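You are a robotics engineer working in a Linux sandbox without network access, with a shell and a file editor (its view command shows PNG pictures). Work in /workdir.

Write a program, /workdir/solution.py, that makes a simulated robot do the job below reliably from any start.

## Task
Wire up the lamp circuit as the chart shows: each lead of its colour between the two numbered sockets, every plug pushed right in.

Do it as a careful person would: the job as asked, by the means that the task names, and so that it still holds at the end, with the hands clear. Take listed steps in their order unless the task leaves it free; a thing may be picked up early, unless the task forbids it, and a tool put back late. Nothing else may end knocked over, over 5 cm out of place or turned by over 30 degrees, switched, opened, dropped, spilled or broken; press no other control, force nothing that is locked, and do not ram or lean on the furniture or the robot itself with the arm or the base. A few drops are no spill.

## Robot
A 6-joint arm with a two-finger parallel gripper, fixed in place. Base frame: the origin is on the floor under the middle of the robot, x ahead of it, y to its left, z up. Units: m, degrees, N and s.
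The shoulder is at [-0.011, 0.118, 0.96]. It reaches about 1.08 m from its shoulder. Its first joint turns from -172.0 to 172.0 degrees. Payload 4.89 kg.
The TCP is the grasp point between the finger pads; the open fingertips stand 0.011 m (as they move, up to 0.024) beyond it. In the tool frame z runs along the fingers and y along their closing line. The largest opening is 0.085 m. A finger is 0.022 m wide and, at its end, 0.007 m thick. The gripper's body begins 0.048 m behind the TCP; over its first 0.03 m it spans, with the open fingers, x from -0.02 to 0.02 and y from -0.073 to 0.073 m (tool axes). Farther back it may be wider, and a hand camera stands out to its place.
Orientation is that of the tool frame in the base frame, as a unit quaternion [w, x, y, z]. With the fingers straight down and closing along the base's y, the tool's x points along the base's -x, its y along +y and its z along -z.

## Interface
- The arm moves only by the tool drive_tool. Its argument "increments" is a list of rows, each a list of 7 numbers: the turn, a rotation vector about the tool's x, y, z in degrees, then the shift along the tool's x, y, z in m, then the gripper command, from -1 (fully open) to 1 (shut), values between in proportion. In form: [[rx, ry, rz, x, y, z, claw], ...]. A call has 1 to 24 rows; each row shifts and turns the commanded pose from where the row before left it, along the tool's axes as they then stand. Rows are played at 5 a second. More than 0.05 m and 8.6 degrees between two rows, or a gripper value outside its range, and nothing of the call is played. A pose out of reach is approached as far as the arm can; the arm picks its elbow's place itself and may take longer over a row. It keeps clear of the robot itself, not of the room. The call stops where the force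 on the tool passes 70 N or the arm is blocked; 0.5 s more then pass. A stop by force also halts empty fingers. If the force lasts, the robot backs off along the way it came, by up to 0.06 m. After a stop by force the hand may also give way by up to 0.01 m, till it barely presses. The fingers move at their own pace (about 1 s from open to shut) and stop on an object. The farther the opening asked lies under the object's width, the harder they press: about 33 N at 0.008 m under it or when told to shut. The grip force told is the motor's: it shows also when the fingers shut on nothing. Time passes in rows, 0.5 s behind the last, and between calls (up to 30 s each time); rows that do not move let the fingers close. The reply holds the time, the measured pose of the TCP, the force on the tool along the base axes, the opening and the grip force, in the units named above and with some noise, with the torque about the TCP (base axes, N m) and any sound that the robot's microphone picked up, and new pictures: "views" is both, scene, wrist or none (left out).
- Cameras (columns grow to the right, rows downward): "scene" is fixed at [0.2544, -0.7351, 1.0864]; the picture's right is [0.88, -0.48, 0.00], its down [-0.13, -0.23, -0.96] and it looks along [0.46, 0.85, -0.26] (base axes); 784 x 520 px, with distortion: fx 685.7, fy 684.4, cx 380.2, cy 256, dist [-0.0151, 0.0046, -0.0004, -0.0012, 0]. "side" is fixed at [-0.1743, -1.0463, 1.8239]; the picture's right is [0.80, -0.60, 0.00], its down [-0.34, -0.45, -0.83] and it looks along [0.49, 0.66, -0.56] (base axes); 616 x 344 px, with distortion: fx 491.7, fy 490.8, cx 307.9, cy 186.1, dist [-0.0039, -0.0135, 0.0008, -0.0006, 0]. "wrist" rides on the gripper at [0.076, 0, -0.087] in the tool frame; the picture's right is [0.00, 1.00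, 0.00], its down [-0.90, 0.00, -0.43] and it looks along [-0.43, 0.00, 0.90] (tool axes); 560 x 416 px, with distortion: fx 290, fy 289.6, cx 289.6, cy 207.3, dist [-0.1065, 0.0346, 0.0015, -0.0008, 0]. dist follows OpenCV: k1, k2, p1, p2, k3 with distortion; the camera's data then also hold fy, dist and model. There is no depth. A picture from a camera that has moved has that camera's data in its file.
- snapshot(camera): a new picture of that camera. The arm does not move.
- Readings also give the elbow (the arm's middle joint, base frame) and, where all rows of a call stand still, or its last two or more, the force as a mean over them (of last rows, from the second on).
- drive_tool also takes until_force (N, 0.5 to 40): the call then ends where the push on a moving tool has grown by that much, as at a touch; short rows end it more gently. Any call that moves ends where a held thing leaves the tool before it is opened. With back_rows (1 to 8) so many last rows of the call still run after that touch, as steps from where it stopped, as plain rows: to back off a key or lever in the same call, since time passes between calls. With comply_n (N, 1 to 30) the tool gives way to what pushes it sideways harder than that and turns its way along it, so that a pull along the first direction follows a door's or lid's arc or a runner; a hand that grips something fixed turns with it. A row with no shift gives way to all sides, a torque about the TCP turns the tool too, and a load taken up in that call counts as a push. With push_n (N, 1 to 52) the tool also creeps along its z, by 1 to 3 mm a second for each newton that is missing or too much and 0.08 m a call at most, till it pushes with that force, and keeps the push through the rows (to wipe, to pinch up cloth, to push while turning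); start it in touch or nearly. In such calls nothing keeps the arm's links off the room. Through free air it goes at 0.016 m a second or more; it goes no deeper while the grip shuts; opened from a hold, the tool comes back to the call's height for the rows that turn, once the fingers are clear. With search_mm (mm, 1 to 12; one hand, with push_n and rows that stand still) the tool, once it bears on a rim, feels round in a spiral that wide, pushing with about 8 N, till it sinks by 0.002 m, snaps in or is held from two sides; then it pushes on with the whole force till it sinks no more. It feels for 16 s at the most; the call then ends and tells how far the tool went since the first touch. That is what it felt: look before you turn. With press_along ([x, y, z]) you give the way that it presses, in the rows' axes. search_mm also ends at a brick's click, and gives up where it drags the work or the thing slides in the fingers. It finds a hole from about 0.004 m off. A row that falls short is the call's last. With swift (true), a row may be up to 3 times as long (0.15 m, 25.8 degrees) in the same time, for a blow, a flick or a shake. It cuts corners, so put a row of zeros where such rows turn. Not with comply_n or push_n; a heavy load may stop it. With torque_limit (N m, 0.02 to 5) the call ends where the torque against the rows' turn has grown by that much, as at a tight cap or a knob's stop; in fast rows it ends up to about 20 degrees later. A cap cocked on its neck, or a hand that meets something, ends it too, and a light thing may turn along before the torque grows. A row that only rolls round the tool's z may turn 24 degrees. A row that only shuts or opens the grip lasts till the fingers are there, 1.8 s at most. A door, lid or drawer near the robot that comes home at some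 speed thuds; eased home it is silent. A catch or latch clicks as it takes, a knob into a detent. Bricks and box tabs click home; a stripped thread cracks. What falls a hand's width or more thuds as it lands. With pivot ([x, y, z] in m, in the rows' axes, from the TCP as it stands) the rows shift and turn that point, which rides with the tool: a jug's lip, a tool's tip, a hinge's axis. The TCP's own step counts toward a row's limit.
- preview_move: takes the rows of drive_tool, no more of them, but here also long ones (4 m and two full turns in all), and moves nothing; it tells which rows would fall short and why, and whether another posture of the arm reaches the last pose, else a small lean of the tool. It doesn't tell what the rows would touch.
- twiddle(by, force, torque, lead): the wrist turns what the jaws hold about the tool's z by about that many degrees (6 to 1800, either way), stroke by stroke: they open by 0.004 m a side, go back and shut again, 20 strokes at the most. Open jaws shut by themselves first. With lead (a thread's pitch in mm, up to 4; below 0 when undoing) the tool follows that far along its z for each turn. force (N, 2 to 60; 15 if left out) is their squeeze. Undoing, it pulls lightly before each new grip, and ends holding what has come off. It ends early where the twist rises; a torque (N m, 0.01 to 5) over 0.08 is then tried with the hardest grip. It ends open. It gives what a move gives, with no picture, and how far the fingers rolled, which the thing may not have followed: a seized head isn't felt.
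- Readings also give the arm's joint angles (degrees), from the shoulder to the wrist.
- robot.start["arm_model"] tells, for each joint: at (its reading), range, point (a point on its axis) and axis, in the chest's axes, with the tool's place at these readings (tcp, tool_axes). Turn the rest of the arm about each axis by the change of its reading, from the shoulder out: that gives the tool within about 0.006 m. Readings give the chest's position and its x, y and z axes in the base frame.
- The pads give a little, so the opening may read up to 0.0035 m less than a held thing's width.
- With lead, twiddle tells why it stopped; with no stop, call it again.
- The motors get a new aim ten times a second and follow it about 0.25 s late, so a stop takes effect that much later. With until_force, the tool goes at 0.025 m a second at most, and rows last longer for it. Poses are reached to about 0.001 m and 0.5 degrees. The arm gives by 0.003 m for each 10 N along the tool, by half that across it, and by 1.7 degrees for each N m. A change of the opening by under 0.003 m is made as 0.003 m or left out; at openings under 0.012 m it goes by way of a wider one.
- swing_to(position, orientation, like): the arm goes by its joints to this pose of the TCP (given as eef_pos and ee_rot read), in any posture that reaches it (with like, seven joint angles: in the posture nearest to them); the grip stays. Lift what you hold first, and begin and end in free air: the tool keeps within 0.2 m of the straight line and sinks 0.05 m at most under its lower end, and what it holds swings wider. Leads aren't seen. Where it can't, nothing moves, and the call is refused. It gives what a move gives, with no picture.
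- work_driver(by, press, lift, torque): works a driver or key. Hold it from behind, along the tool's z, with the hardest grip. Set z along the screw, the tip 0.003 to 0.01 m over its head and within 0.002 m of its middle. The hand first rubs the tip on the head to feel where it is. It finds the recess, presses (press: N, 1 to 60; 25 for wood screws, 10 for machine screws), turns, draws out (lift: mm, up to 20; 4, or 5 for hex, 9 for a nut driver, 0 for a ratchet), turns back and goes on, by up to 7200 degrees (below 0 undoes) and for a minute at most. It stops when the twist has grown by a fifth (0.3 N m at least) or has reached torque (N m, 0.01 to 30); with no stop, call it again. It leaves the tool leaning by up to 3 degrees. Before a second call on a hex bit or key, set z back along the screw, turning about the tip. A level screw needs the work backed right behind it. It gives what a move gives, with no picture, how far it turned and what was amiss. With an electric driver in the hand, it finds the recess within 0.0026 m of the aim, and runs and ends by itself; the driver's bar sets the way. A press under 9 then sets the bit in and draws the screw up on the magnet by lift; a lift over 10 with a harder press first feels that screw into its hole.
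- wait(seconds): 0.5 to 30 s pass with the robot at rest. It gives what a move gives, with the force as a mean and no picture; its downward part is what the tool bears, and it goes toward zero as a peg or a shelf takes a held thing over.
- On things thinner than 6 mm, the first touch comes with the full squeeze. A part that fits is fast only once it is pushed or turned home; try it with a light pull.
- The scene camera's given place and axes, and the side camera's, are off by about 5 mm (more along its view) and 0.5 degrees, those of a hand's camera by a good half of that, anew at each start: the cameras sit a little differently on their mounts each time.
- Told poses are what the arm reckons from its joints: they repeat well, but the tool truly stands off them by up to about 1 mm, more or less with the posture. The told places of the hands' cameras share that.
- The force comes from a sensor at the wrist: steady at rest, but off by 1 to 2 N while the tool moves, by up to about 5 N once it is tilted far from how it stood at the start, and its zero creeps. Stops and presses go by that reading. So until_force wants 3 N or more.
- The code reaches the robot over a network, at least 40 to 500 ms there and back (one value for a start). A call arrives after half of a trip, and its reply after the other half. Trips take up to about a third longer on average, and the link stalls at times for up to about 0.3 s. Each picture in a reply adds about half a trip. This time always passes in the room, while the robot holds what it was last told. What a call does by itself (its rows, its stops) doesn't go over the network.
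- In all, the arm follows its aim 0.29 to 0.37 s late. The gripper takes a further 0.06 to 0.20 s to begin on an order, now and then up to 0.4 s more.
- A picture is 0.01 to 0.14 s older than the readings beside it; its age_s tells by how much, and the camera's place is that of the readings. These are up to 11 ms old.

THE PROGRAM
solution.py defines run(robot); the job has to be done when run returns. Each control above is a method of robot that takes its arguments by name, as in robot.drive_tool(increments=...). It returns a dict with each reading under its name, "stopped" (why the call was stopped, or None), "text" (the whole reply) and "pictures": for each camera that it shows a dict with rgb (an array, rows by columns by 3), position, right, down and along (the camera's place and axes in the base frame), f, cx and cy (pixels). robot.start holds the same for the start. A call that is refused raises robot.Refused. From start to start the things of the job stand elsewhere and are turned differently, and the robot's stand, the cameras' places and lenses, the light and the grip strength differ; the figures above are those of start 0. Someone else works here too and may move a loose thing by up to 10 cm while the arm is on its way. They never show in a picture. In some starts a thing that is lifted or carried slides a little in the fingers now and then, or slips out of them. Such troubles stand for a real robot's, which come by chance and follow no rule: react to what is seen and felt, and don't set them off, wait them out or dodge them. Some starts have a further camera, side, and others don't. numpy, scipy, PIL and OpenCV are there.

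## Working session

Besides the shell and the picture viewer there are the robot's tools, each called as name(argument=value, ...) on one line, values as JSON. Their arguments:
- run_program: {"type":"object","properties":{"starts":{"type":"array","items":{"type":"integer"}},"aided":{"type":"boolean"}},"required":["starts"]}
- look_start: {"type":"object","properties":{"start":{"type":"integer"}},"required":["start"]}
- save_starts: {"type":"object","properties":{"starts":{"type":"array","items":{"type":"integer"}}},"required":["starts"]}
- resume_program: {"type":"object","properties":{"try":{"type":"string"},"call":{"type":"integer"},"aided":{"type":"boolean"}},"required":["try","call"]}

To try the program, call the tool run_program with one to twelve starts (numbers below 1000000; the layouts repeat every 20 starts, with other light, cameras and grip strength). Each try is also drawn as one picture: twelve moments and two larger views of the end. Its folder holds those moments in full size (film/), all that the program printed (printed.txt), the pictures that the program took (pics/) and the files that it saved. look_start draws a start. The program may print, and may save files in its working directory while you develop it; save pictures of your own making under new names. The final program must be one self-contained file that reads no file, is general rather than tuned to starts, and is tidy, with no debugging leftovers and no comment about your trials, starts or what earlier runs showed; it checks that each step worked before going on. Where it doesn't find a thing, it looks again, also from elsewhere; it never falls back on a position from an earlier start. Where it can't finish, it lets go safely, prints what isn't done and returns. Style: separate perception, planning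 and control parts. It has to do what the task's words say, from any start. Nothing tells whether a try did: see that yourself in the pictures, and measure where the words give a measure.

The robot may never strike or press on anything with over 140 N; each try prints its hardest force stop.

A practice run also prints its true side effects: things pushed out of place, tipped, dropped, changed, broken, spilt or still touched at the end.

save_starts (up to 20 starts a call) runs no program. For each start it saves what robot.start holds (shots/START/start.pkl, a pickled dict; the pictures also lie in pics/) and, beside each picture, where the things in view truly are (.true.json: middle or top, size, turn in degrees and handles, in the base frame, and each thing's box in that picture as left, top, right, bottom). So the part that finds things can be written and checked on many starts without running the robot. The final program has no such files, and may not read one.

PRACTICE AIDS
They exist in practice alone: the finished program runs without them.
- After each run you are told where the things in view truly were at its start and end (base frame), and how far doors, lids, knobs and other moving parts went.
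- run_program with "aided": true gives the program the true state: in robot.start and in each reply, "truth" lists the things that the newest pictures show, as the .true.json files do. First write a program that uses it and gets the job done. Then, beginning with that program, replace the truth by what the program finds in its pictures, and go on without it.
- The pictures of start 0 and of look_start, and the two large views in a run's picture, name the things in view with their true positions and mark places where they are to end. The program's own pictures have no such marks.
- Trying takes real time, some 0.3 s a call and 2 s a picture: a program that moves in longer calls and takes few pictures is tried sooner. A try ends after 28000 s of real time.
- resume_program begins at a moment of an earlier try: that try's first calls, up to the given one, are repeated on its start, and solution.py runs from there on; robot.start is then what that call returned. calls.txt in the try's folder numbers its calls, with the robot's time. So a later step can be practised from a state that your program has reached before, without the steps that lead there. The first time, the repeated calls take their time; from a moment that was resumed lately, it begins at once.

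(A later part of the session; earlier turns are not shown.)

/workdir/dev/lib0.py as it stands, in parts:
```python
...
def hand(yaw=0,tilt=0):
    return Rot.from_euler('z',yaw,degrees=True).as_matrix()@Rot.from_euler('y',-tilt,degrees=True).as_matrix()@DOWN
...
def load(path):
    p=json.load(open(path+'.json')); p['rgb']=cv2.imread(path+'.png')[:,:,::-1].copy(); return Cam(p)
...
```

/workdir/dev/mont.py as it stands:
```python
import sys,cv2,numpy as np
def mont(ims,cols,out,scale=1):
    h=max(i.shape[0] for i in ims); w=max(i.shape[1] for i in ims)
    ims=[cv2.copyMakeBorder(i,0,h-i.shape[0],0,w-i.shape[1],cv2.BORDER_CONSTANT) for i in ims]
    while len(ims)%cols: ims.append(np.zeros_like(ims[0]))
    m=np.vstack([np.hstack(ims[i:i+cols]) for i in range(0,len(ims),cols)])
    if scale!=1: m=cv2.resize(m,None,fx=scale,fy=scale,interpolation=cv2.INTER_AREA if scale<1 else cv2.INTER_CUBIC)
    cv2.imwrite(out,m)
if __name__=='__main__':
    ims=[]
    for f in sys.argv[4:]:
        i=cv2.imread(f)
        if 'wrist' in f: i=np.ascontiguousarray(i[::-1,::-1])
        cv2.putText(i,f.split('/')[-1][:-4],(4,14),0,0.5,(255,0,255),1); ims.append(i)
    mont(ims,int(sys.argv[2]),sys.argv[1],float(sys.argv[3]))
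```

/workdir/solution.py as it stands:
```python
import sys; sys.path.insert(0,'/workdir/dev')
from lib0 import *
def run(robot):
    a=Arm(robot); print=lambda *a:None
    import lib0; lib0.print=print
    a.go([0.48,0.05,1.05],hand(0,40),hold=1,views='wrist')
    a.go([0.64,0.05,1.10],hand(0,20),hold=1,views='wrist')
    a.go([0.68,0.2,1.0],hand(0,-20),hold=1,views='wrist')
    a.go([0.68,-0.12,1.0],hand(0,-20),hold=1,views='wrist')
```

run_program(starts=[22,24,30,35,36,37])

```text
start 22: the program ran to its end; ended at 11 s after 4 calls; force stops 0; side effects: none; picture: runs/005_start22/film.png
truly, at the start (base frame, m): red lead middle [0.602, 0.24, 0.744]; red plug middle [0.722, 0.194, 0.746], turned -120.0 degrees; red plug middle [0.71, 0.17, 0.746], turned -112.0 degrees; red lead middle [0.563, 0.463, 0.742]; red plug middle [0.681, 0.408, 0.746], turned -124.0 degrees; red plug middle [0.656, 0.372, 0.746], turned -124.0 degrees; yellow lead middle [0.524, -0.153, 0.742]; yellow plug middle [0.637, -0.089, 0.746], turned -70.0 degrees; yellow plug middle [0.652, -0.13, 0.746], turned -70.0 degrees; yellow lead middle [0.5, 0.14, 0.742]; yellow plug middle [0.624, 0.176, 0.746], turned -84.0 degrees; yellow plug middle [0.629, 0.132, 0.746], turned -84.0 degrees; black lead middle [0.618, -0.042, 0.742]; black plug middle [0.73, 0.022, 0.746], turned -70.0 degrees; black plug middle [0.745, -0.019, 0.746], turned -70.0 degrees; green lead middle [0.614, 0.264, 0.743]
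truly, at the end (base frame, m): red lead middle [0.602, 0.24, 0.744]; red plug middle [0.722, 0.194, 0.746], turned -120.0 degrees; red plug middle [0.71, 0.17, 0.746], turned -112.0 degrees; red lead middle [0.563, 0.463, 0.742]; red plug middle [0.681, 0.408, 0.746], turned -124.0 degrees; red plug middle [0.656, 0.372, 0.746], turned -124.0 degrees; yellow lead middle [0.524, -0.153, 0.742]; yellow plug middle [0.637, -0.089, 0.746], turned -70.0 degrees; yellow plug middle [0.652, -0.13, 0.746], turned -70.0 degrees; yellow lead middle [0.5, 0.14, 0.742]; yellow plug middle [0.624, 0.176, 0.746], turned -84.0 degrees; yellow plug middle [0.629, 0.132, 0.746], turned -84.0 degrees; black lead middle [0.618, -0.042, 0.742]; black plug middle [0.73, 0.022, 0.746], turned -70.0 degrees; black plug middle [0.745, -0.019, 0.746], turned -70.0 degrees; green lead middle [0.614, 0.264, 0.743]

start 24: the program ran to its end; ended at 9 s after 4 calls; force stops 0; side effects: none; picture: runs/005_start24/film.png
truly, at the start (base frame, m): red lead middle [0.587, -0.012, 0.742]; red plug middle [0.707, 0.038, 0.746], turned -77.0 degrees; red plug middle [0.717, -0.004, 0.746], turned -77.0 degrees; red lead middle [0.528, 0.194, 0.742]; red plug middle [0.649, 0.244, 0.746], turned -77.0 degrees; red plug middle [0.658, 0.201, 0.746], turned -77.0 degrees; yellow lead middle [0.593, -0.33, 0.743]; yellow plug middle [0.706, -0.273, 0.746], turned -77.0 degrees; yellow plug middle [0.725, -0.316, 0.746], turned -77.0 degrees; yellow lead middle [0.616, -0.087, 0.742]; yellow plug middle [0.745, -0.075, 0.746], turned -94.0 degrees; yellow plug middle [0.742, -0.119, 0.746], turned -94.0 degrees; black lead middle [0.584, -0.154, 0.742]; black plug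 middle [0.713, -0.172, 0.746], turned -108.0 degrees; black plug middle [0.7, -0.214, 0.746], turned -108.0 degrees; green lead middle [0.615, 0.179, 0.744]
truly, at the end (base frame, m): red lead middle [0.587, -0.012, 0.742]; red plug middle [0.707, 0.038, 0.746], turned -77.0 degrees; red plug middle [0.717, -0.004, 0.746], turned -77.0 degrees; red lead middle [0.528, 0.194, 0.742]; red plug middle [0.649, 0.244, 0.746], turned -77.0 degrees; red plug middle [0.658, 0.201, 0.746], turned -77.0 degrees; yellow lead middle [0.593, -0.33, 0.743]; yellow plug middle [0.706, -0.273, 0.746], turned -77.0 degrees; yellow plug middle [0.725, -0.316, 0.746], turned -77.0 degrees; yellow lead middle [0.616, -0.087, 0.742]; yellow plug middle [0.745, -0.075, 0.746], turned -94.0 degrees; yellow plug middle [0.742, -0.119, 0.746], turned -94.0 degrees; black lead middle [0.584, -0.154, 0.742]; black plug middle [0.713, -0.172, 0.746], turned -108.0 degrees; black plug middle [0.7, -0.214, 0.746], turned -108.0 degrees; green lead middle [0.615, 0.179, 0.744]

start 30: the program ran to its end; ended at 10 s after 4 calls; force stops 0; side effects: none; picture: runs/005_start30/film.png
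truly, at the start (base frame, m): red lead middle [0.652, 0.291, 0.742]; red plug middle [0.78, 0.272, 0.746], turned -108.0 degrees; red plug middle [0.767, 0.231, 0.746], turned -108.0 degrees; red lead middle [0.597, 0.443, 0.745]; red plug middle [0.725, 0.47, 0.746], turned 104.0 degrees; red plug middle [0.717, 0.433, 0.746], turned 82.0 degrees; yellow lead middle [0.604, -0.116, 0.742]; yellow plug middle [0.725, -0.068, 0.746], turned -78.0 degrees; yellow plug middle [0.734, -0.111, 0.746], turned -78.0 degrees; yellow lead middle [0.575, 0.108, 0.742]; yellow plug middle [0.695, 0.159, 0.746], turned -77.0 degrees; yellow plug middle [0.705, 0.116, 0.746], turned -77.0 degrees; black lead middle [0.648, 0.025, 0.742]; black plug middle [0.774, 0.056, 0.746], turned -86.0 degrees; black plug middle [0.777, 0.013, 0.746], turned -86.0 degrees; green lead middle [0.626, 0.433, 0.743]
truly, at the end (base frame, m): red lead middle [0.652, 0.291, 0.742]; red plug middle [0.78, 0.272, 0.746], turned -108.0 degrees; red plug middle [0.767, 0.231, 0.746], turned -108.0 degrees; red lead middle [0.597, 0.443, 0.745]; red plug middle [0.725, 0.47, 0.746], turned 104.0 degrees; red plug middle [0.717, 0.433, 0.746], turned 82.0 degrees; yellow lead middle [0.604, -0.116, 0.742]; yellow plug middle [0.725, -0.068, 0.746], turned -78.0 degrees; yellow plug middle [0.734, -0.111, 0.746], turned -78.0 degrees; yellow lead middle [0.575, 0.108, 0.742]; yellow plug middle [0.695, 0.159, 0.746], turned -77.0 degrees; yellow plug middle [0.705, 0.116, 0.746], turned -77.0 degrees; black lead middle [0.648, 0.025, 0.742]; black plug middle [0.774, 0.056, 0.746], turned -86.0 degrees; black plug middle [0.777, 0.013, 0.746], turned -86.0 degrees; green lead middle [0.626, 0.433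, 0.743]

start 35: the program ran to its end; ended at 10 s after 4 calls; force stops 0; side effects: none; picture: runs/005_start35/film.png
truly, at the start (base frame, m): red lead middle [0.669, 0.183, 0.742]; red plug middle [0.799, 0.186, 0.746], turned -98.0 degrees; red plug middle [0.793, 0.143, 0.746], turned -98.0 degrees; red lead middle [0.632, 0.382, 0.742]; red plug middle [0.762, 0.375, 0.746], turned -103.0 degrees; red plug middle [0.753, 0.332, 0.746], turned -103.0 degrees; yellow lead middle [0.71, -0.154, 0.742]; yellow plug middle [0.84, -0.18, 0.746], turned -117.0 degrees; yellow plug middle [0.82, -0.219, 0.746], turned -117.0 degrees; yellow lead middle [0.664, 0.008, 0.742]; yellow plug middle [0.784, 0.058, 0.746], turned -76.0 degrees; yellow plug middle [0.794, 0.016, 0.746], turned -82.0 degrees; black lead middle [0.616, -0.052, 0.743]; black plug middle [0.736, -0.083, 0.746], turned -113.0 degrees; black plug middle [0.733, -0.116, 0.746], turned -112.0 degrees; green lead middle [0.666, 0.298, 0.742]
truly, at the end (base frame, m): red lead middle [0.669, 0.183, 0.742]; red plug middle [0.799, 0.186, 0.746], turned -98.0 degrees; red plug middle [0.793, 0.143, 0.746], turned -98.0 degrees; red lead middle [0.632, 0.382, 0.742]; red plug middle [0.762, 0.375, 0.746], turned -103.0 degrees; red plug middle [0.753, 0.332, 0.746], turned -103.0 degrees; yellow lead middle [0.71, -0.154, 0.742]; yellow plug middle [0.84, -0.18, 0.746], turned -117.0 degrees; yellow plug middle [0.82, -0.219, 0.746], turned -117.0 degrees; yellow lead middle [0.664, 0.008, 0.742]; yellow plug middle [0.784, 0.058, 0.746], turned -76.0 degrees; yellow plug middle [0.794, 0.016, 0.746], turned -82.0 degrees; black lead middle [0.616, -0.052, 0.743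]; black plug middle [0.736, -0.083, 0.746], turned -113.0 degrees; black plug middle [0.733, -0.116, 0.746], turned -112.0 degrees; green lead middle [0.666, 0.298, 0.742]

start 36: the program ran to its end; ended at 10 s after 4 calls; force stops 0; side effects: none; picture: runs/005_start36/film.png
truly, at the start (base frame, m): red lead middle [0.467, -0.001, 0.742]; red plug middle [0.594, 0.027, 0.746], turned -87.0 degrees; red plug middle [0.596, -0.017, 0.746], turned -87.0 degrees; red lead middle [0.449, 0.206, 0.742]; red plug middle [0.571, 0.256, 0.746], turned -75.0 degrees; red plug middle [0.577, 0.213, 0.746], turned -81.0 degrees; yellow lead middle [0.363, -0.294, 0.741]; yellow plug middle [0.491, -0.247, 0.746], turned -72.0 degrees; yellow plug middle [0.432, -0.211, 0.747], turned -26.0 degrees; yellow lead middle [0.512, -0.099, 0.742]; yellow plug middle [0.636, -0.06, 0.746], turned -82.0 degrees; yellow plug middle [0.642, -0.104, 0.746], turned -82.0 degrees; black lead middle [0.512, -0.183, 0.742]; black plug middle [0.642, -0.181, 0.746], turned -98.0 degrees; black plug middle [0.636, -0.225, 0.746], turned -98.0 degrees; green lead middle [0.503, 0.121, 0.742]
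truly, at the end (base frame, m): red lead middle [0.467, -0.001, 0.742]; red plug middle [0.594, 0.027, 0.746], turned -87.0 degrees; red plug middle [0.596, -0.017, 0.746], turned -87.0 degrees; red lead middle [0.449, 0.206, 0.742]; red plug middle [0.571, 0.256, 0.746], turned -75.0 degrees; red plug middle [0.577, 0.213, 0.746], turned -81.0 degrees; yellow lead middle [0.363, -0.294, 0.741]; yellow plug middle [0.491, -0.247, 0.746], turned -72.0 degrees; yellow plug middle [0.432, -0.211, 0.747], turned -26.0 degrees; yellow lead middle [0.512, -0.099, 0.742]; yellow plug middle [0.636, -0.06, 0.746], turned -82.0 degrees; yellow plug middle [0.642, -0.104, 0.746], turned -82.0 degrees; black lead middle [0.512, -0.183, 0.742]; black plug middle [0.642, -0.181, 0.746], turned -98.0 degrees; black plug middle [0.636, -0.225, 0.746], turned -98.0 degrees; green lead middle [0.503, 0.121, 0.742]

start 37: the program ran to its end; ended at 9 s after 4 calls; force stops 0; side effects: none; picture: runs/005_start37/film.png
truly, at the start (base frame, m): red lead middle [0.608, 0.273, 0.742]; red plug middle [0.732, 0.237, 0.746], turned -109.0 degrees; red plug middle [0.715, 0.197, 0.746], turned -115.0 degrees; red lead middle [0.642, 0.401, 0.743]; red plug middle [0.751, 0.472, 0.746], turned -66.0 degrees; red plug middle [0.767, 0.43, 0.746], turned -66.0 degrees; yellow lead middle [0.577, -0.149, 0.743]; yellow plug middle [0.671, -0.059, 0.746], turned -56.0 degrees; yellow plug middle [0.696, -0.095, 0.746], turned -56.0 degrees; yellow lead middle [0.642, 0.148, 0.742]; yellow plug middle [0.771, 0.136, 0.746], turned -105.0 degrees; yellow plug middle [0.76, 0.094, 0.746], turned -105.0 degrees; black lead middle [0.635, 0.046, 0.742]; black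 plug middle [0.765, 0.055, 0.746], turned -96.0 degrees; black plug middle [0.76, 0.011, 0.746], turned -96.0 degrees; green lead middle [0.625, 0.333, 0.744]
truly, at the end (base frame, m): red lead middle [0.608, 0.273, 0.742]; red plug middle [0.732, 0.237, 0.746], turned -109.0 degrees; red plug middle [0.715, 0.197, 0.746], turned -115.0 degrees; red lead middle [0.642, 0.401, 0.743]; red plug middle [0.751, 0.472, 0.746], turned -66.0 degrees; red plug middle [0.767, 0.43, 0.746], turned -66.0 degrees; yellow lead middle [0.577, -0.149, 0.743]; yellow plug middle [0.671, -0.059, 0.746], turned -56.0 degrees; yellow plug middle [0.696, -0.095, 0.746], turned -56.0 degrees; yellow lead middle [0.642, 0.148, 0.742]; yellow plug middle [0.771, 0.136, 0.746], turned -105.0 degrees; yellow plug middle [0.76, 0.094, 0.746], turned -105.0 degrees; black lead middle [0.635, 0.046, 0.742]; black plug middle [0.765, 0.055, 0.746], turned -96.0 degrees; black plug middle [0.76, 0.011, 0.746], turned -96.0 degrees; green lead middle [0.625, 0.333, 0.744]
```

```bash
cd /workdir; ls runs; ls runs/*start22/pics
```

```text
002_start0
003_start0
004_start0
005_start22
005_start24
005_start30
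005_start35
005_start36
005_start37
000_scene.json
000_scene.png
000_side.json
000_side.png
000_wrist.json
000_wrist.png
001_wrist.json
001_wrist.png
002_wrist.json
002_wrist.png
004_wrist.json
004_wrist.png
005_wrist.json
005_wrist.png
```

```bash
cd /workdir; python3 dev/mont.py v/a.png 4 0.75 $(for s in 22 30 35 36; do ls runs/005_start$s/pics/*wrist.png | tail -4; done)
```

```text
(no output)
```

View /workdir/v/a.png

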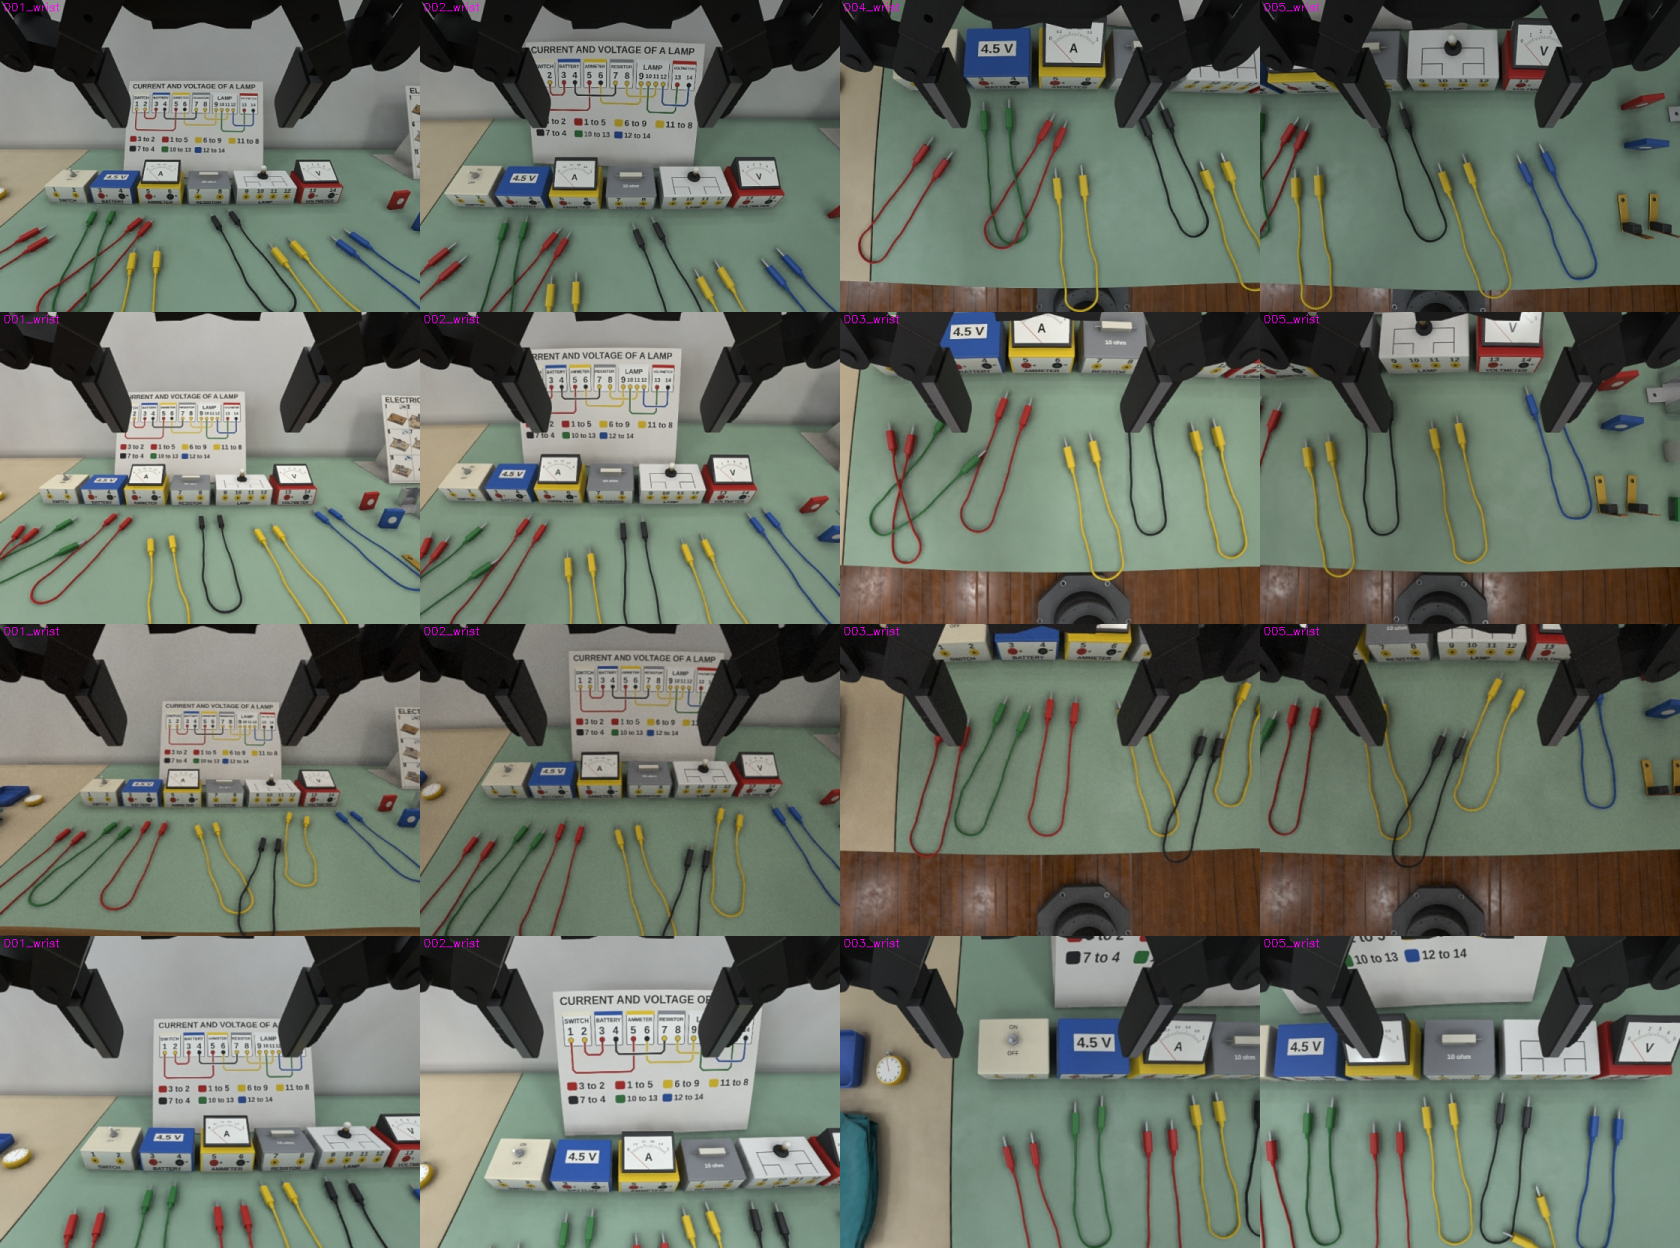

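```bash
cd /workdir; cat > dev/m2.py <<'EOF'
import sys,glob; sys.path.insert(0,'dev')
from lib0 import *
np.set_printoptions(precision=2,suppress=True,linewidth=200)
for s in range(20):
    c=load(f'shots/{s}/pics/000_wrist'); im=c.rgb.astype(float)
    R,G,B=im.transpose(2,0,1)
    m=(G>1.06*R)&(G>1.03*B)&(G<1.6*R)&(G>70); m[250:]=0
    b=np.median(im[m],0)
    out=f'{s:2d} bench {b} {b/b[1]} noise {np.median(np.abs(np.diff(G,axis=1))[m[:,1:]]):.1f} '
    n=im/b
    r,g,bl=n.transpose(2,0,1); top=np.zeros_like(m); top[:250]=1
    near=cv2.blur(m.astype(np.float32),(25,25))>0.45
    for name,k in dict(r=r-2*g>0.3,y=(g>1.7*bl)&(g>0.8),b=(bl>1.8*r)&(bl>1.4*g),g=(g>1.4*r)&(g>1.3*bl),k=(n.max(2)<0.5)&(r>0.9*g)&(bl>0.9*g)&(r<1.5*g)).items():
        k=cv2.erode((k&near&top).astype(np.uint8),np.ones((4,4)))>0
        if k.sum()>5: out+=f' {name}{np.median(n[k],0)}'
    print(out)
EOF
python3 dev/m2.py; python3 - <<'EOF'
import cv2,numpy as np
for f,pts in [('runs/002_start0/pics/008_wrist.png',dict(panel=(850-560,585-416),yring=(806-560,590-416),rring=(645-560,590-416),top=(850-560,550-416),bench=(900-560,650-416),pin=(671-560,758-416))),('runs/005_start35/pics/003_wrist.png',dict(wood=(30,200),floor=(150,350),bench=(280,290),floor2=(400,340)))]:
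    im=cv2.imread('/workdir/'+f)[::-1,::-1,::-1]
    print({k:im[y-1:y+2,x-1:x+2].reshape(-1,3).mean(0).round().tolist() for k,(x,y) in pts.items()})
EOF
```

```text
 0 bench [164. 191. 168.] [0.86 1.   0.88] noise 1.0  y[1.3  1.01 0.46] k[0.24 0.23 0.24]
 1 bench [134. 151. 130.] [0.89 1.   0.86] noise 2.0  y[1.56 1.15 0.4 ] b[0.36 0.51 1.08] g[0.45 0.84 0.53] k[0.36 0.32 0.35]
 2 bench [142. 162. 143.] [0.88 1.   0.88] noise 2.0 
 3 bench [110. 127. 108.] [0.87 1.   0.85] noise 1.0  r[1.26 0.35 0.39] y[1.65 1.2  0.4 ] b[0.25 0.39 0.81] g[0.44 0.69 0.45] k[0.44 0.38 0.44]
 4 bench [178. 204. 176.] [0.87 1.   0.86] noise 1.0 
 5 bench [133. 152. 131.] [0.88 1.   0.86] noise 2.0 
 6 bench [134. 151. 126.] [0.89 1.   0.83] noise 1.0  r[1.3  0.34 0.36] y[1.66 1.22 0.4 ] b[0.22 0.35 0.72] g[0.46 0.71 0.48] k[0.4  0.34 0.39]
 7 bench [115. 138. 119.] [0.83 1.   0.86] noise 1.0  r[1.25 0.35 0.38] y[1.67 1.21 0.39] b[0.29 0.43 0.94] g[0.43 0.69 0.46] k[0.38 0.33 0.39]
 8 bench [110. 129. 112.] [0.85 1.   0.87] noise 2.0  r[1.18 0.34 0.37] y[1.61 1.16 0.44] b[0.36 0.52 1.07] g[0.42 0.67 0.44] k[0.37 0.32 0.37]
 9 bench [119. 134. 117.] [0.89 1.   0.87] noise 1.0  r[1.16 0.3  0.32] y[1.62 1.18 0.38] b[0.37 0.54 1.1 ] g[0.43 0.68 0.45] k[0.38 0.31 0.37]
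10 bench [147. 164. 144.] [0.9  1.   0.88] noise 1.0  y[1.27 0.9  0.44] g[0.44 0.81 0.51]
11 bench [123. 136. 115.] [0.9  1.   0.85] noise 2.0  r[1.2  0.29 0.31] y[1.67 1.21 0.38] b[0.34 0.49 1.  ] g[0.39 0.66 0.43] k[0.44 0.38 0.43]
12 bench [112. 128. 109.] [0.88 1.   0.85] noise 1.0  r[1.23 0.34 0.36] y[1.74 1.26 0.47] b[0.41 0.55 1.11] g[0.29 0.52 0.3 ] k[0.44 0.37 0.44]
13 bench [ 84. 101.  79.] [0.83 1.   0.78] noise 6.0 
14 bench [109. 123. 103.] [0.89 1.   0.84] noise 2.0  y[1.5  1.06 0.38] b[0.41 0.57 1.2 ] g[0.42 0.78 0.49] k[0.36 0.31 0.36]
15 bench [119. 137. 117.] [0.87 1.   0.85] noise 2.0  r[1.18 0.32 0.36] k[0.37 0.31 0.36]
16 bench [123. 133. 109.] [0.92 1.   0.82] noise 2.0  b[0.34 0.49 1.02] g[0.44 0.68 0.46] k[0.3  0.26 0.28]
17 bench [130. 148. 129.] [0.88 1.   0.87] noise 1.0 
18 bench [110. 123. 102.] [0.89 1.   0.83] noise 2.0  y[1.48 1.09 0.36] g[0.44 0.75 0.48] k[0.31 0.26 0.3 ]
19 bench [100. 116.  95.] [0.86 1.   0.82] noise 2.0  y[1.6  1.17 0.39] g[0.4  0.78 0.47]
{'panel': [141.0, 148.0, 138.0], 'yring': [142.0, 123.0, 29.0], 'rring': [155.0, 160.0, 151.0], 'top': [131.0, 133.0, 135.0], 'bench': [135.0, 161.0, 138.0], 'pin': [135.0, 137.0, 132.0]}
{'wood': [152.0, 138.0, 113.0], 'floor': [100.0, 65.0, 40.0], 'bench': [122.0, 141.0, 121.0], 'floor2': [75.0, 48.0, 30.0]}
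```

```bash
mkdir -p /workdir/src; cd /workdir; cat > src/10_base.py <<'EOF'
"""Wire up the lamp circuit: seven leads, fourteen plugs, as the chart shows.

Parts: apparatus, geometry, perception, planning, control, job. Units: m, degrees, N.
"""
import itertools
from dataclasses import dataclass, field

import cv2
import numpy as np
from scipy import ndimage
from scipy.optimize import least_squares
from scipy.spatial.transform import Rotation

# ======================================================================== apparatus

COLOURS = ("red", "yellow", "green", "blue", "black")
# Colours as multiples of the bench top's colour, which cancels light and colour cast.
LEAD_RGB = np.array([[1.22, 0.33, 0.36], [1.63, 1.19, 0.40], [0.43, 0.70, 0.46],
                     [0.34, 0.50, 1.03], [0.37, 0.32, 0.38]], np.float32)

# Sockets 1 to 14 on the fronts of the boxes: ring colour and distance from socket 1.
RING_COLOURS = ("yellow", "yellow", "red", "black", "red", "black", "yellow", "yellow",
                "yellow", "yellow", "yellow", "yellow", "red", "black")
SOCKET_SPACING = np.array([0, 50, 115, 165, 230, 280, 345, 395, 458, 490, 522, 554, 618, 668]) / 1000
SOCKET_HEIGHT = 0.026
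RING_RADIUS = 0.008

# A plug along its axis, from the middle of its body.
BODY_HALF = 0.017
BODY_RADIUS = 0.006
PIN_TIP = 0.033
PIN_RADIUS = 0.002
SLEEVE_END = -0.029
CABLE_RADIUS = 0.0018
CABLE_LENGTH = 0.38

# The hand.
FULL_OPENING = 0.085
FINGER_REACH = 0.024
FINGER_HALF_WIDTH = 0.011

# ======================================================================== geometry

UP = np.array([0.0, 0.0, 1.0])


def heading(yaw, pitch=0.0):
    """Unit vector of a direction."""
    yaw, pitch = np.radians([yaw, pitch])
    return np.array([np.cos(yaw) * np.cos(pitch), np.sin(yaw) * np.cos(pitch), np.sin(pitch)])


def bearing(vector):
    return float(np.degrees(np.arctan2(vector[1], vector[0])))


def wrap(angle):
    return (angle + 180.0) % 360.0 - 180.0


def hand_axes(yaw, tilt=0.0):
    """Tool axes with the fingers down, facing along yaw, and raised forward by tilt."""
    turn = Rotation.from_euler("ZY", [yaw, -tilt], degrees=True).as_matrix()
    return turn @ np.diag([-1.0, 1.0, -1.0])


def sample(image, pixels):
    """Bilinear values of an image at pixels given as (..., 2) columns and rows."""
    pixels = np.asarray(pixels, np.float32)
    flat = pixels.reshape(-1, 2)
    padded = np.resize(flat, (-(-len(flat) // 1024), 1024, 2)) if len(flat) > 1024 else flat[None]
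    values = cv2.remap(image, padded, None, cv2.INTER_LINEAR, borderMode=cv2.BORDER_REPLICATE)
    return values.reshape(-1, *image.shape[2:])[:len(flat)].reshape(pixels.shape[:-1] + image.shape[2:])


class View:
    """A picture of the hand camera. mount corrects the told place: a turn and a shift."""

    def __init__(self, picture, mount=np.zeros(6)):
        self.rgb = np.asarray(picture["rgb"], np.float32)
        self.focal = np.array([picture["f"], picture.get("fy", picture["f"])], float)
        self.centre = np.array([picture["cx"], picture["cy"]], float)
        self.dist = np.array(picture.get("dist", np.zeros(5)), float)
        self.told_position = np.array(picture["position"], float)
        u, _, vt = np.linalg.svd(np.array([picture["right"], picture["down"], picture["along"]], float).T)
        self.told_axes = u @ vt
        self.set_mount(mount)

    def set_mount(self, mount):
        self.axes = self.told_axes @ Rotation.from_rotvec(mount[:3]).as_matrix()
        self.position = self.told_position + self.told_axes @ mount[3:]

    def project(self, points):
        local = (np.asarray(points, float) - self.position) @ self.axes
        depth = np.maximum(local[..., 2], 1e-3)
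        x, y = np.clip(local[..., 0] / depth, -2, 2), np.clip(local[..., 1] / depth, -2, 2)
        k1, k2, p1, p2, k3 = self.dist
        r2 = x * x + y * y
        gain = 1 + r2 * (k1 + r2 * (k2 + r2 * k3))
        bent = np.stack([x * gain + 2 * p1 * x * y + p2 * (r2 + 2 * x * x),
                         y * gain + p1 * (r2 + 2 * y * y) + 2 * p2 * x * y], -1)
        return bent * self.focal + self.centre

    def rays(self, pixels):
        matrix = np.array([[self.focal[0], 0, self.centre[0]], [0, self.focal[1], self.centre[1]], [0, 0, 1]])
        flat = cv2.undistortPointsIter(np.asarray(pixels, float).reshape(-1, 1, 2), matrix, self.dist,
                                       None, None, (cv2.TERM_CRITERIA_COUNT, 20, 0)).reshape(-1, 2)
        rays = np.c_[flat, np.ones(len(flat))] @ self.axes.T
        return rays / np.linalg.norm(rays, axis=1, keepdims=True)

    def shows(self, pixels, margin=2):
        rows, columns = self.rgb.shape[:2]
        return ((pixels[..., 0] >= margin) & (pixels[..., 0] < columns - margin)
                & (pixels[..., 1] >= margin) & (pixels[..., 1] < rows - margin))


@dataclass
class Row:
    """The row of boxes. Its frame lies on the bench: x into the sockets, y to the left."""
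    middle: np.ndarray
    yaw: float
    offsets: np.ndarray = field(default_factory=lambda: SOCKET_SPACING[-1] / 2 - SOCKET_SPACING)

    @property
    def axes(self):
        return np.column_stack([heading(self.yaw), heading(self.yaw + 90), UP])

    @property
    def origin(self):
        return self.middle - SOCKET_HEIGHT * UP

    def to_base(self, points):
        return self.origin + np.asarray(points, float) @ self.axes.T

    def from_base(self, points):
        return (np.asarray(points, float) - self.origin) @ self.axes

    @property
    def sockets(self):
        return self.middle + np.outer(self.offsets, heading(self.yaw + 90))

EOF
cat > src/20_sockets.py <<'EOF'

# ======================================================================== perception: sockets


def bench_colour(view):
    """Median colour of the pale green bench top, or None where too little of it shows."""
    r, g, b = cv2.blur(view.rgb, (5, 5)).reshape(-1, 3).T
    bench = (g > 1.04 * r) & (g > 1.04 * b) & (g < 1.35 * r) & (g < 1.4 * b) & (g > 60)
    if bench.sum() < 3000:
        return None
    return np.median(np.c_[r, g, b][bench], axis=0)


def ring_maps(view):
    """How much each pixel looks like a small yellow, red or black spot."""
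    r, g, b = (view.rgb / bench_colour(view)).transpose(2, 0, 1)
    planes = {"yellow": np.minimum(0.75 * r, g) - b, "red": 0.5 * (r - 1.3 * g), "black": -0.5 * r}
    return {name: cv2.GaussianBlur(plane, (0, 0), 1.5) - cv2.GaussianBlur(plane, (0, 0), 4.0)
            for name, plane in planes.items()}


def find_row(view):
    """The row's rough place from one far picture: pairs of yellow spots vote for the pattern."""
    if bench_colour(view) is None:
        return None
    maps = ring_maps(view)
    peaks = (maps["yellow"] == ndimage.maximum_filter(maps["yellow"], 7)) & (maps["yellow"] > 0.025)
    pixels = np.argwhere(peaks)[:, ::-1]
    rays = view.rays(pixels) if len(pixels) else np.zeros((0, 3))
    rays = rays[rays[:, 2] < -0.2]
    floor = rays / -rays[:, 2:]
    left, right = np.nonzero(floor[:, None, 1] - floor[None, :, 1] > 0.2)
    span = floor[right] - floor[left]
    length = np.linalg.norm(span, axis=1)
    best, best_score = None, 0.55
    for i, j in ((0, 11), (1, 10), (0, 7), (1, 6), (6, 11)):
        drop = (SOCKET_SPACING[j] - SOCKET_SPACING[i]) / length
        keep = (drop > 0.12) & (drop < 0.5) & (np.abs(span[:, 0]) < 0.7 * length)
        if not keep.any():
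            continue
        way = span[keep] / length[keep, None]
        first = view.position + floor[left[keep]] * drop[keep, None]
        points = first[:, None] + (SOCKET_SPACING - SOCKET_SPACING[i])[None, :, None] * way[:, None]
        spots = view.project(points)
        hits = np.stack([sample(maps[name], spots[:, k]) for k, name in enumerate(RING_COLOURS)], 1)
        between = sample(maps["yellow"], (spots[:, 1:] + spots[:, :-1]) / 2)
        score = ((np.clip(hits / 0.05, -1, 1) * view.shows(spots)).mean(1)
                 - np.clip(between / 0.05, 0, 1).mean(1))
        k = int(np.argmax(score))
        if score[k] > best_score:
            best_score = score[k]
            best = Row((points[k, 0] + points[k, -1]) / 2, bearing(way[k]) + 90)
    return best


def find_ring(view, row, socket, reach):
    """Pixel of a socket's middle, sought within reach of where it is expected, or None."""
    cell = 0.0004
    half, rim = int((0.011 + reach) / cell), int(0.0105 / cell)
    steps = np.arange(-half, half + 1) * cell
    across = row.axes[:, 1]
    pixels = view.project(socket + steps[None, :, None] * across + steps[:, None, None] * UP)
    if not view.shows(pixels).all():
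        return None
    patch = sample(np.ascontiguousarray(view.rgb[..., 2]), pixels)
    radius = np.hypot(*np.mgrid[-rim:rim + 1, -rim:rim + 1]) * cell
    template = np.clip((radius - RING_RADIUS) / 0.0015, -1, 1).astype(np.float32)
    mask = ((radius > 0.0045) & (radius < 0.0105)).astype(np.float32)
    match = np.nan_to_num(cv2.matchTemplate(patch, template, cv2.TM_CCOEFF_NORMED, mask=mask), posinf=0)
    i, j = np.unravel_index(np.argmax(match), match.shape)
    if match[i, j] < 0.88 or min(i, j) == 0 or max(i, j) == len(match) - 1:
        return None
    up, left = (k + rim - half + (a - c) / (2 * (a - 2 * b + c))
                for k, (a, b, c) in ((i, match[i - 1:i + 2, j]), (j, match[i, j - 1:j + 2])))
    return view.project(socket + cell * (left * across + up * UP))


def adjust_row(views, row):
    """Fit the row, each socket and the camera's mount to the rings in near pictures."""
    nominal, mount = row.offsets, np.zeros(6)
    guess = np.r_[mount, row.middle, row.yaw, np.zeros(len(nominal))]
    spread = np.r_[np.full(3, 0.006), np.full(3, 0.003), np.full(3, 0.05), 5.0, np.full(len(nominal), 0.002)]

    def unpack(values):
        for view in views:
            view.set_mount(values[:6])
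        return Row(values[6:9], values[9], nominal + values[10:])

    def errors(scaled, seen):
        sockets = unpack(guess + scaled * spread).sockets
        pixels = [view.project(sockets)[k] - pixel for view, k, pixel in seen]
        return np.r_[np.ravel(pixels) / 0.4, scaled]

    scaled = np.zeros(len(guess))
    for reach in (0.012, 0.004):
        seen = [(view, k, find_ring(view, row, socket, reach))
                for view in views for k, socket in enumerate(row.sockets)]
        seen = [entry for entry in seen if entry[2] is not None]
        if len(seen) < 20:
            return None
        fit = least_squares(errors, scaled, args=(seen,), loss="soft_l1", f_scale=2.0)
        scaled = fit.x
        row = unpack(guess + scaled * spread)
    if len({k for _, k, _ in seen}) < len(nominal) or np.median(np.abs(fit.fun)) > 2:
        return None
    return row, (guess + scaled * spread)[:6]

EOF
cat > dev/build.sh <<'EOF'
#!/bin/bash
cd /workdir; cat src/*.py > main.py
if [ -n "$1" ]; then cat main.py "$@" > solution.py; else cp main.py solution.py; fi
python3 -c "import ast;ast.parse(open('/workdir/solution.py').read())"
EOF
chmod +x dev/build.sh; dev/build.sh
cat > dev/u.py <<'EOF'
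import sys,json,glob,pickle,time; sys.path[:0]=['/workdir','/workdir/dev']
import cv2,numpy as np
import main as M
from mont import mont
np.set_printoptions(precision=4,suppress=True,linewidth=200)
def pic(path):
    path=path[:-4] if path.endswith('.png') else path
    p=json.load(open(path+'.json')); p['rgb']=cv2.imread(path+'.png')[:,:,::-1].copy(); return p
def wrists(run): return [pic(f) for f in sorted(glob.glob(f'/workdir/runs/{run}/pics/*_wrist.png'))]
EOF
python3 - <<'EOF'
import sys; sys.path.insert(0,'/workdir/dev')
from u import *
for s in [22,24,30,35,36,37]:
    w=wrists(f'005_start{s}')
    for k in (1,2):
        t=time.time(); r=M.find_row(M.View(w[k])); print(s,k,None if r is None else (r.middle,round(r.yaw,2)),round(time.time()-t,2))
w=wrists('002_start0'); r=M.find_row(M.View(w[2])); print(r.middle,r.yaw)
r,m=M.adjust_row([M.View(p) for p in w[2:8]],r); print(r,m); print((r.offsets[0]-r.offsets)*1e3)
EOF
```

```text
22 1 (array([1.5745, 0.092 , 0.7969]), -5.11) 0.3
22 2 (array([1.4347, 0.0938, 0.7205]), -3.74) 0.4
24 1 (array([ 0.7715, -0.0777,  0.7795]), 0.12) 0.3
24 2 (array([ 0.7812, -0.079 ,  0.7811]), -0.05) 0.44
30 1 (array([1.6829, 0.1755, 0.7949]), -0.26) 0.24
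30 2 (array([1.5313, 0.1776, 0.7224]), -0.17) 0.39
35 1 (array([0.8834, 0.0223, 0.7719]), -0.18) 0.42
35 2 (array([ 1.6371, -0.0685,  0.7331]), -2.53) 0.59
36 1 (array([ 1.3941, -0.0991,  0.8095]), 2.78) 0.2
36 2 (array([ 1.2494, -0.0972,  0.739 ]), 2.1) 0.2
37 1 (array([0.8333, 0.118 , 0.7785]), -0.29) 0.21
37 2 (array([1.5295, 0.072 , 0.727 ]), 1.03) 0.36
[0.8349 0.0242 0.7743] 0.06827689683304072
Row(middle=array([0.8451, 0.0241, 0.763 ]), yaw=np.float64(0.011674258801651467), offsets=array([ 0.3454,  0.2938,  0.227 ,  0.1747,  0.108 ,  0.056 , -0.011 , -0.0629, -0.1263, -0.1594, -0.1924, -0.2254, -0.2887, -0.3406])) [ 0.0041  0.0021  0.0002  0.0009  0.0027 -0.0022]
[  0.      51.5322 118.3566 170.6583 237.4149 289.3803 356.358  408.2505 471.7037 504.7726 537.7346 570.7606 634.0347 686.009 ]
```

```bash
cd /workdir; python3 - <<'EOF'
import re
p='src/10_base.py'; s=open(p).read()
s=s.replace("[0, 50, 115, 165, 230, 280, 345, 395, 458, 490, 522, 554, 618, 668]","[0, 52, 119, 171, 238, 290, 357, 409, 472.5, 505.5, 538.5, 571.5, 635, 687]")
s=s.replace("FULL_OPENING = 0.085","ARM_REACH = 1.08\nFULL_OPENING = 0.085")
open(p,'w').write(s)
p='src/20_sockets.py'; s=open(p).read()
s=s.replace("""        k = int(np.argmax(score))
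        if score[k] > best_score:""","""        score[np.linalg.norm(points.mean(1)[:, :2], axis=1) > ARM_REACH] = 0
        k = int(np.argmax(score))
        if score[k] > best_score:""")
open(p,'w').write(s)
EOF
cat > src/60_hand.py <<'EOF'

# ======================================================================== control: the hand


class Hand:
    """Straight moves in the base frame. The robot adds up steps, so the aim is kept here too."""

    def __init__(self, robot):
        self.robot = robot
        self.reply = robot.start
        self.aim, self.aim_axes = self.position, self.axes
        self.opening = FULL_OPENING
        self.mount = np.zeros(6)

    @property
    def position(self):
        return np.array(self.reply["eef_pos"], float)

    @property
    def axes(self):
        w, x, y, z = self.reply["ee_rot"]
        return Rotation.from_quat([x, y, z, w]).as_matrix()

    @property
    def force(self):
        return np.array(self.reply["force"], float)

    @property
    def width(self):
        return self.reply["grip_width"]

    @property
    def view(self):
        return View(self.reply["pictures"]["wrist"], self.mount)

    def _rest(self, count):
        return [[0.0] * 6 + [1 - 2 * self.opening / FULL_OPENING]] * count

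    def _rows(self, path, step):
        rows, position, axes = [], self.aim, self.aim_axes
        for goal, goal_axes in path:
            shift = goal - position
            turn = Rotation.from_matrix(axes.T @ goal_axes).as_rotvec()
            count = int(np.ceil(max(np.linalg.norm(shift) / step, np.degrees(np.linalg.norm(turn)) / 8, 1)))
            for k in range(count):
                now = axes @ Rotation.from_rotvec(turn * k / count).as_matrix()
                rows.append([*np.degrees(turn / count), *(shift @ now / count), self._rest(1)[0][6]])
            position, axes = goal, goal_axes
        return [[float(value) for value in row] for row in rows]

    def follow(self, path, step=0.045, guard=None, look=False):
        """Go through the (position, axes) poses. With guard, stop at that force. True on arrival."""
        rows = self._rows(path, step) + self._rest(1 if look else 0)
        for first in range(0, len(rows), 24):
            options = {"until_force": guard} if guard else {}
            if look and first + 24 >= len(rows):
                options["views"] = "wrist"
            self.reply = self.robot.drive_tool(increments=rows[first:first + 24], **options)
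            if self.reply["stopped"]:
                break
        goal, goal_axes = path[-1]
        miss = np.linalg.norm(self.position - goal)
        twist = np.degrees(Rotation.from_matrix(self.axes.T @ goal_axes).magnitude())
        arrived = not self.reply["stopped"] and miss < 0.008 and twist < 3
        self.aim, self.aim_axes = (goal, goal_axes) if arrived else (self.position, self.axes)
        if look and "wrist" not in self.reply.get("pictures", {}):
            self.look()
        return arrived

    def go(self, position, axes=None, **options):
        return self.follow([(np.asarray(position, float), self.aim_axes if axes is None else axes)], **options)

    def shift(self, vector, **options):
        return self.go(self.aim + vector, **options)

    def look(self):
        self.reply = self.robot.drive_tool(increments=self._rest(1), views="wrist")
        return self.view

    def set_opening(self, opening, look=False):
        self.opening = opening
        self.reply = self.robot.drive_tool(increments=self._rest(2), **({"views": "wrist"} if look else {}))

EOF
cat > dev/t_survey.py <<'EOF'

def run(robot):
    np.set_printoptions(precision=4,suppress=True,linewidth=200)
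    hand=Hand(robot)
    hand.go([0.48,0.05,1.05],hand_axes(0,40),look=True)
    row=find_row(hand.view); print('rough',row.middle,round(row.yaw,2))
    views=[]
    for side,yaw,tilt,back,up in ((0.24,-25,35,0.10,0.12),(0.22,30,5,0.08,0.12),(0,0,50,0.11,0.13),(-0.22,-30,5,0.08,0.12),(-0.24,25,35,0.10,0.12)):
        ok=hand.go(row.to_base(np.array([0,side,up])-back*heading(yaw)),hand_axes(row.yaw+yaw,tilt),look=True)
        views.append(hand.view)
        if not ok: print('short',hand.reply['text'][-300:])
    row,hand.mount=adjust_row(views,row); print(row.middle,round(row.yaw,2),hand.mount)
    for side in (-0.3,0,0.3):
        hand.go(row.to_base([-0.21,side,0.31]),hand_axes(row.yaw),look=True)
EOF
dev/build.sh dev/t_survey.py
```

```text
(no output)
```

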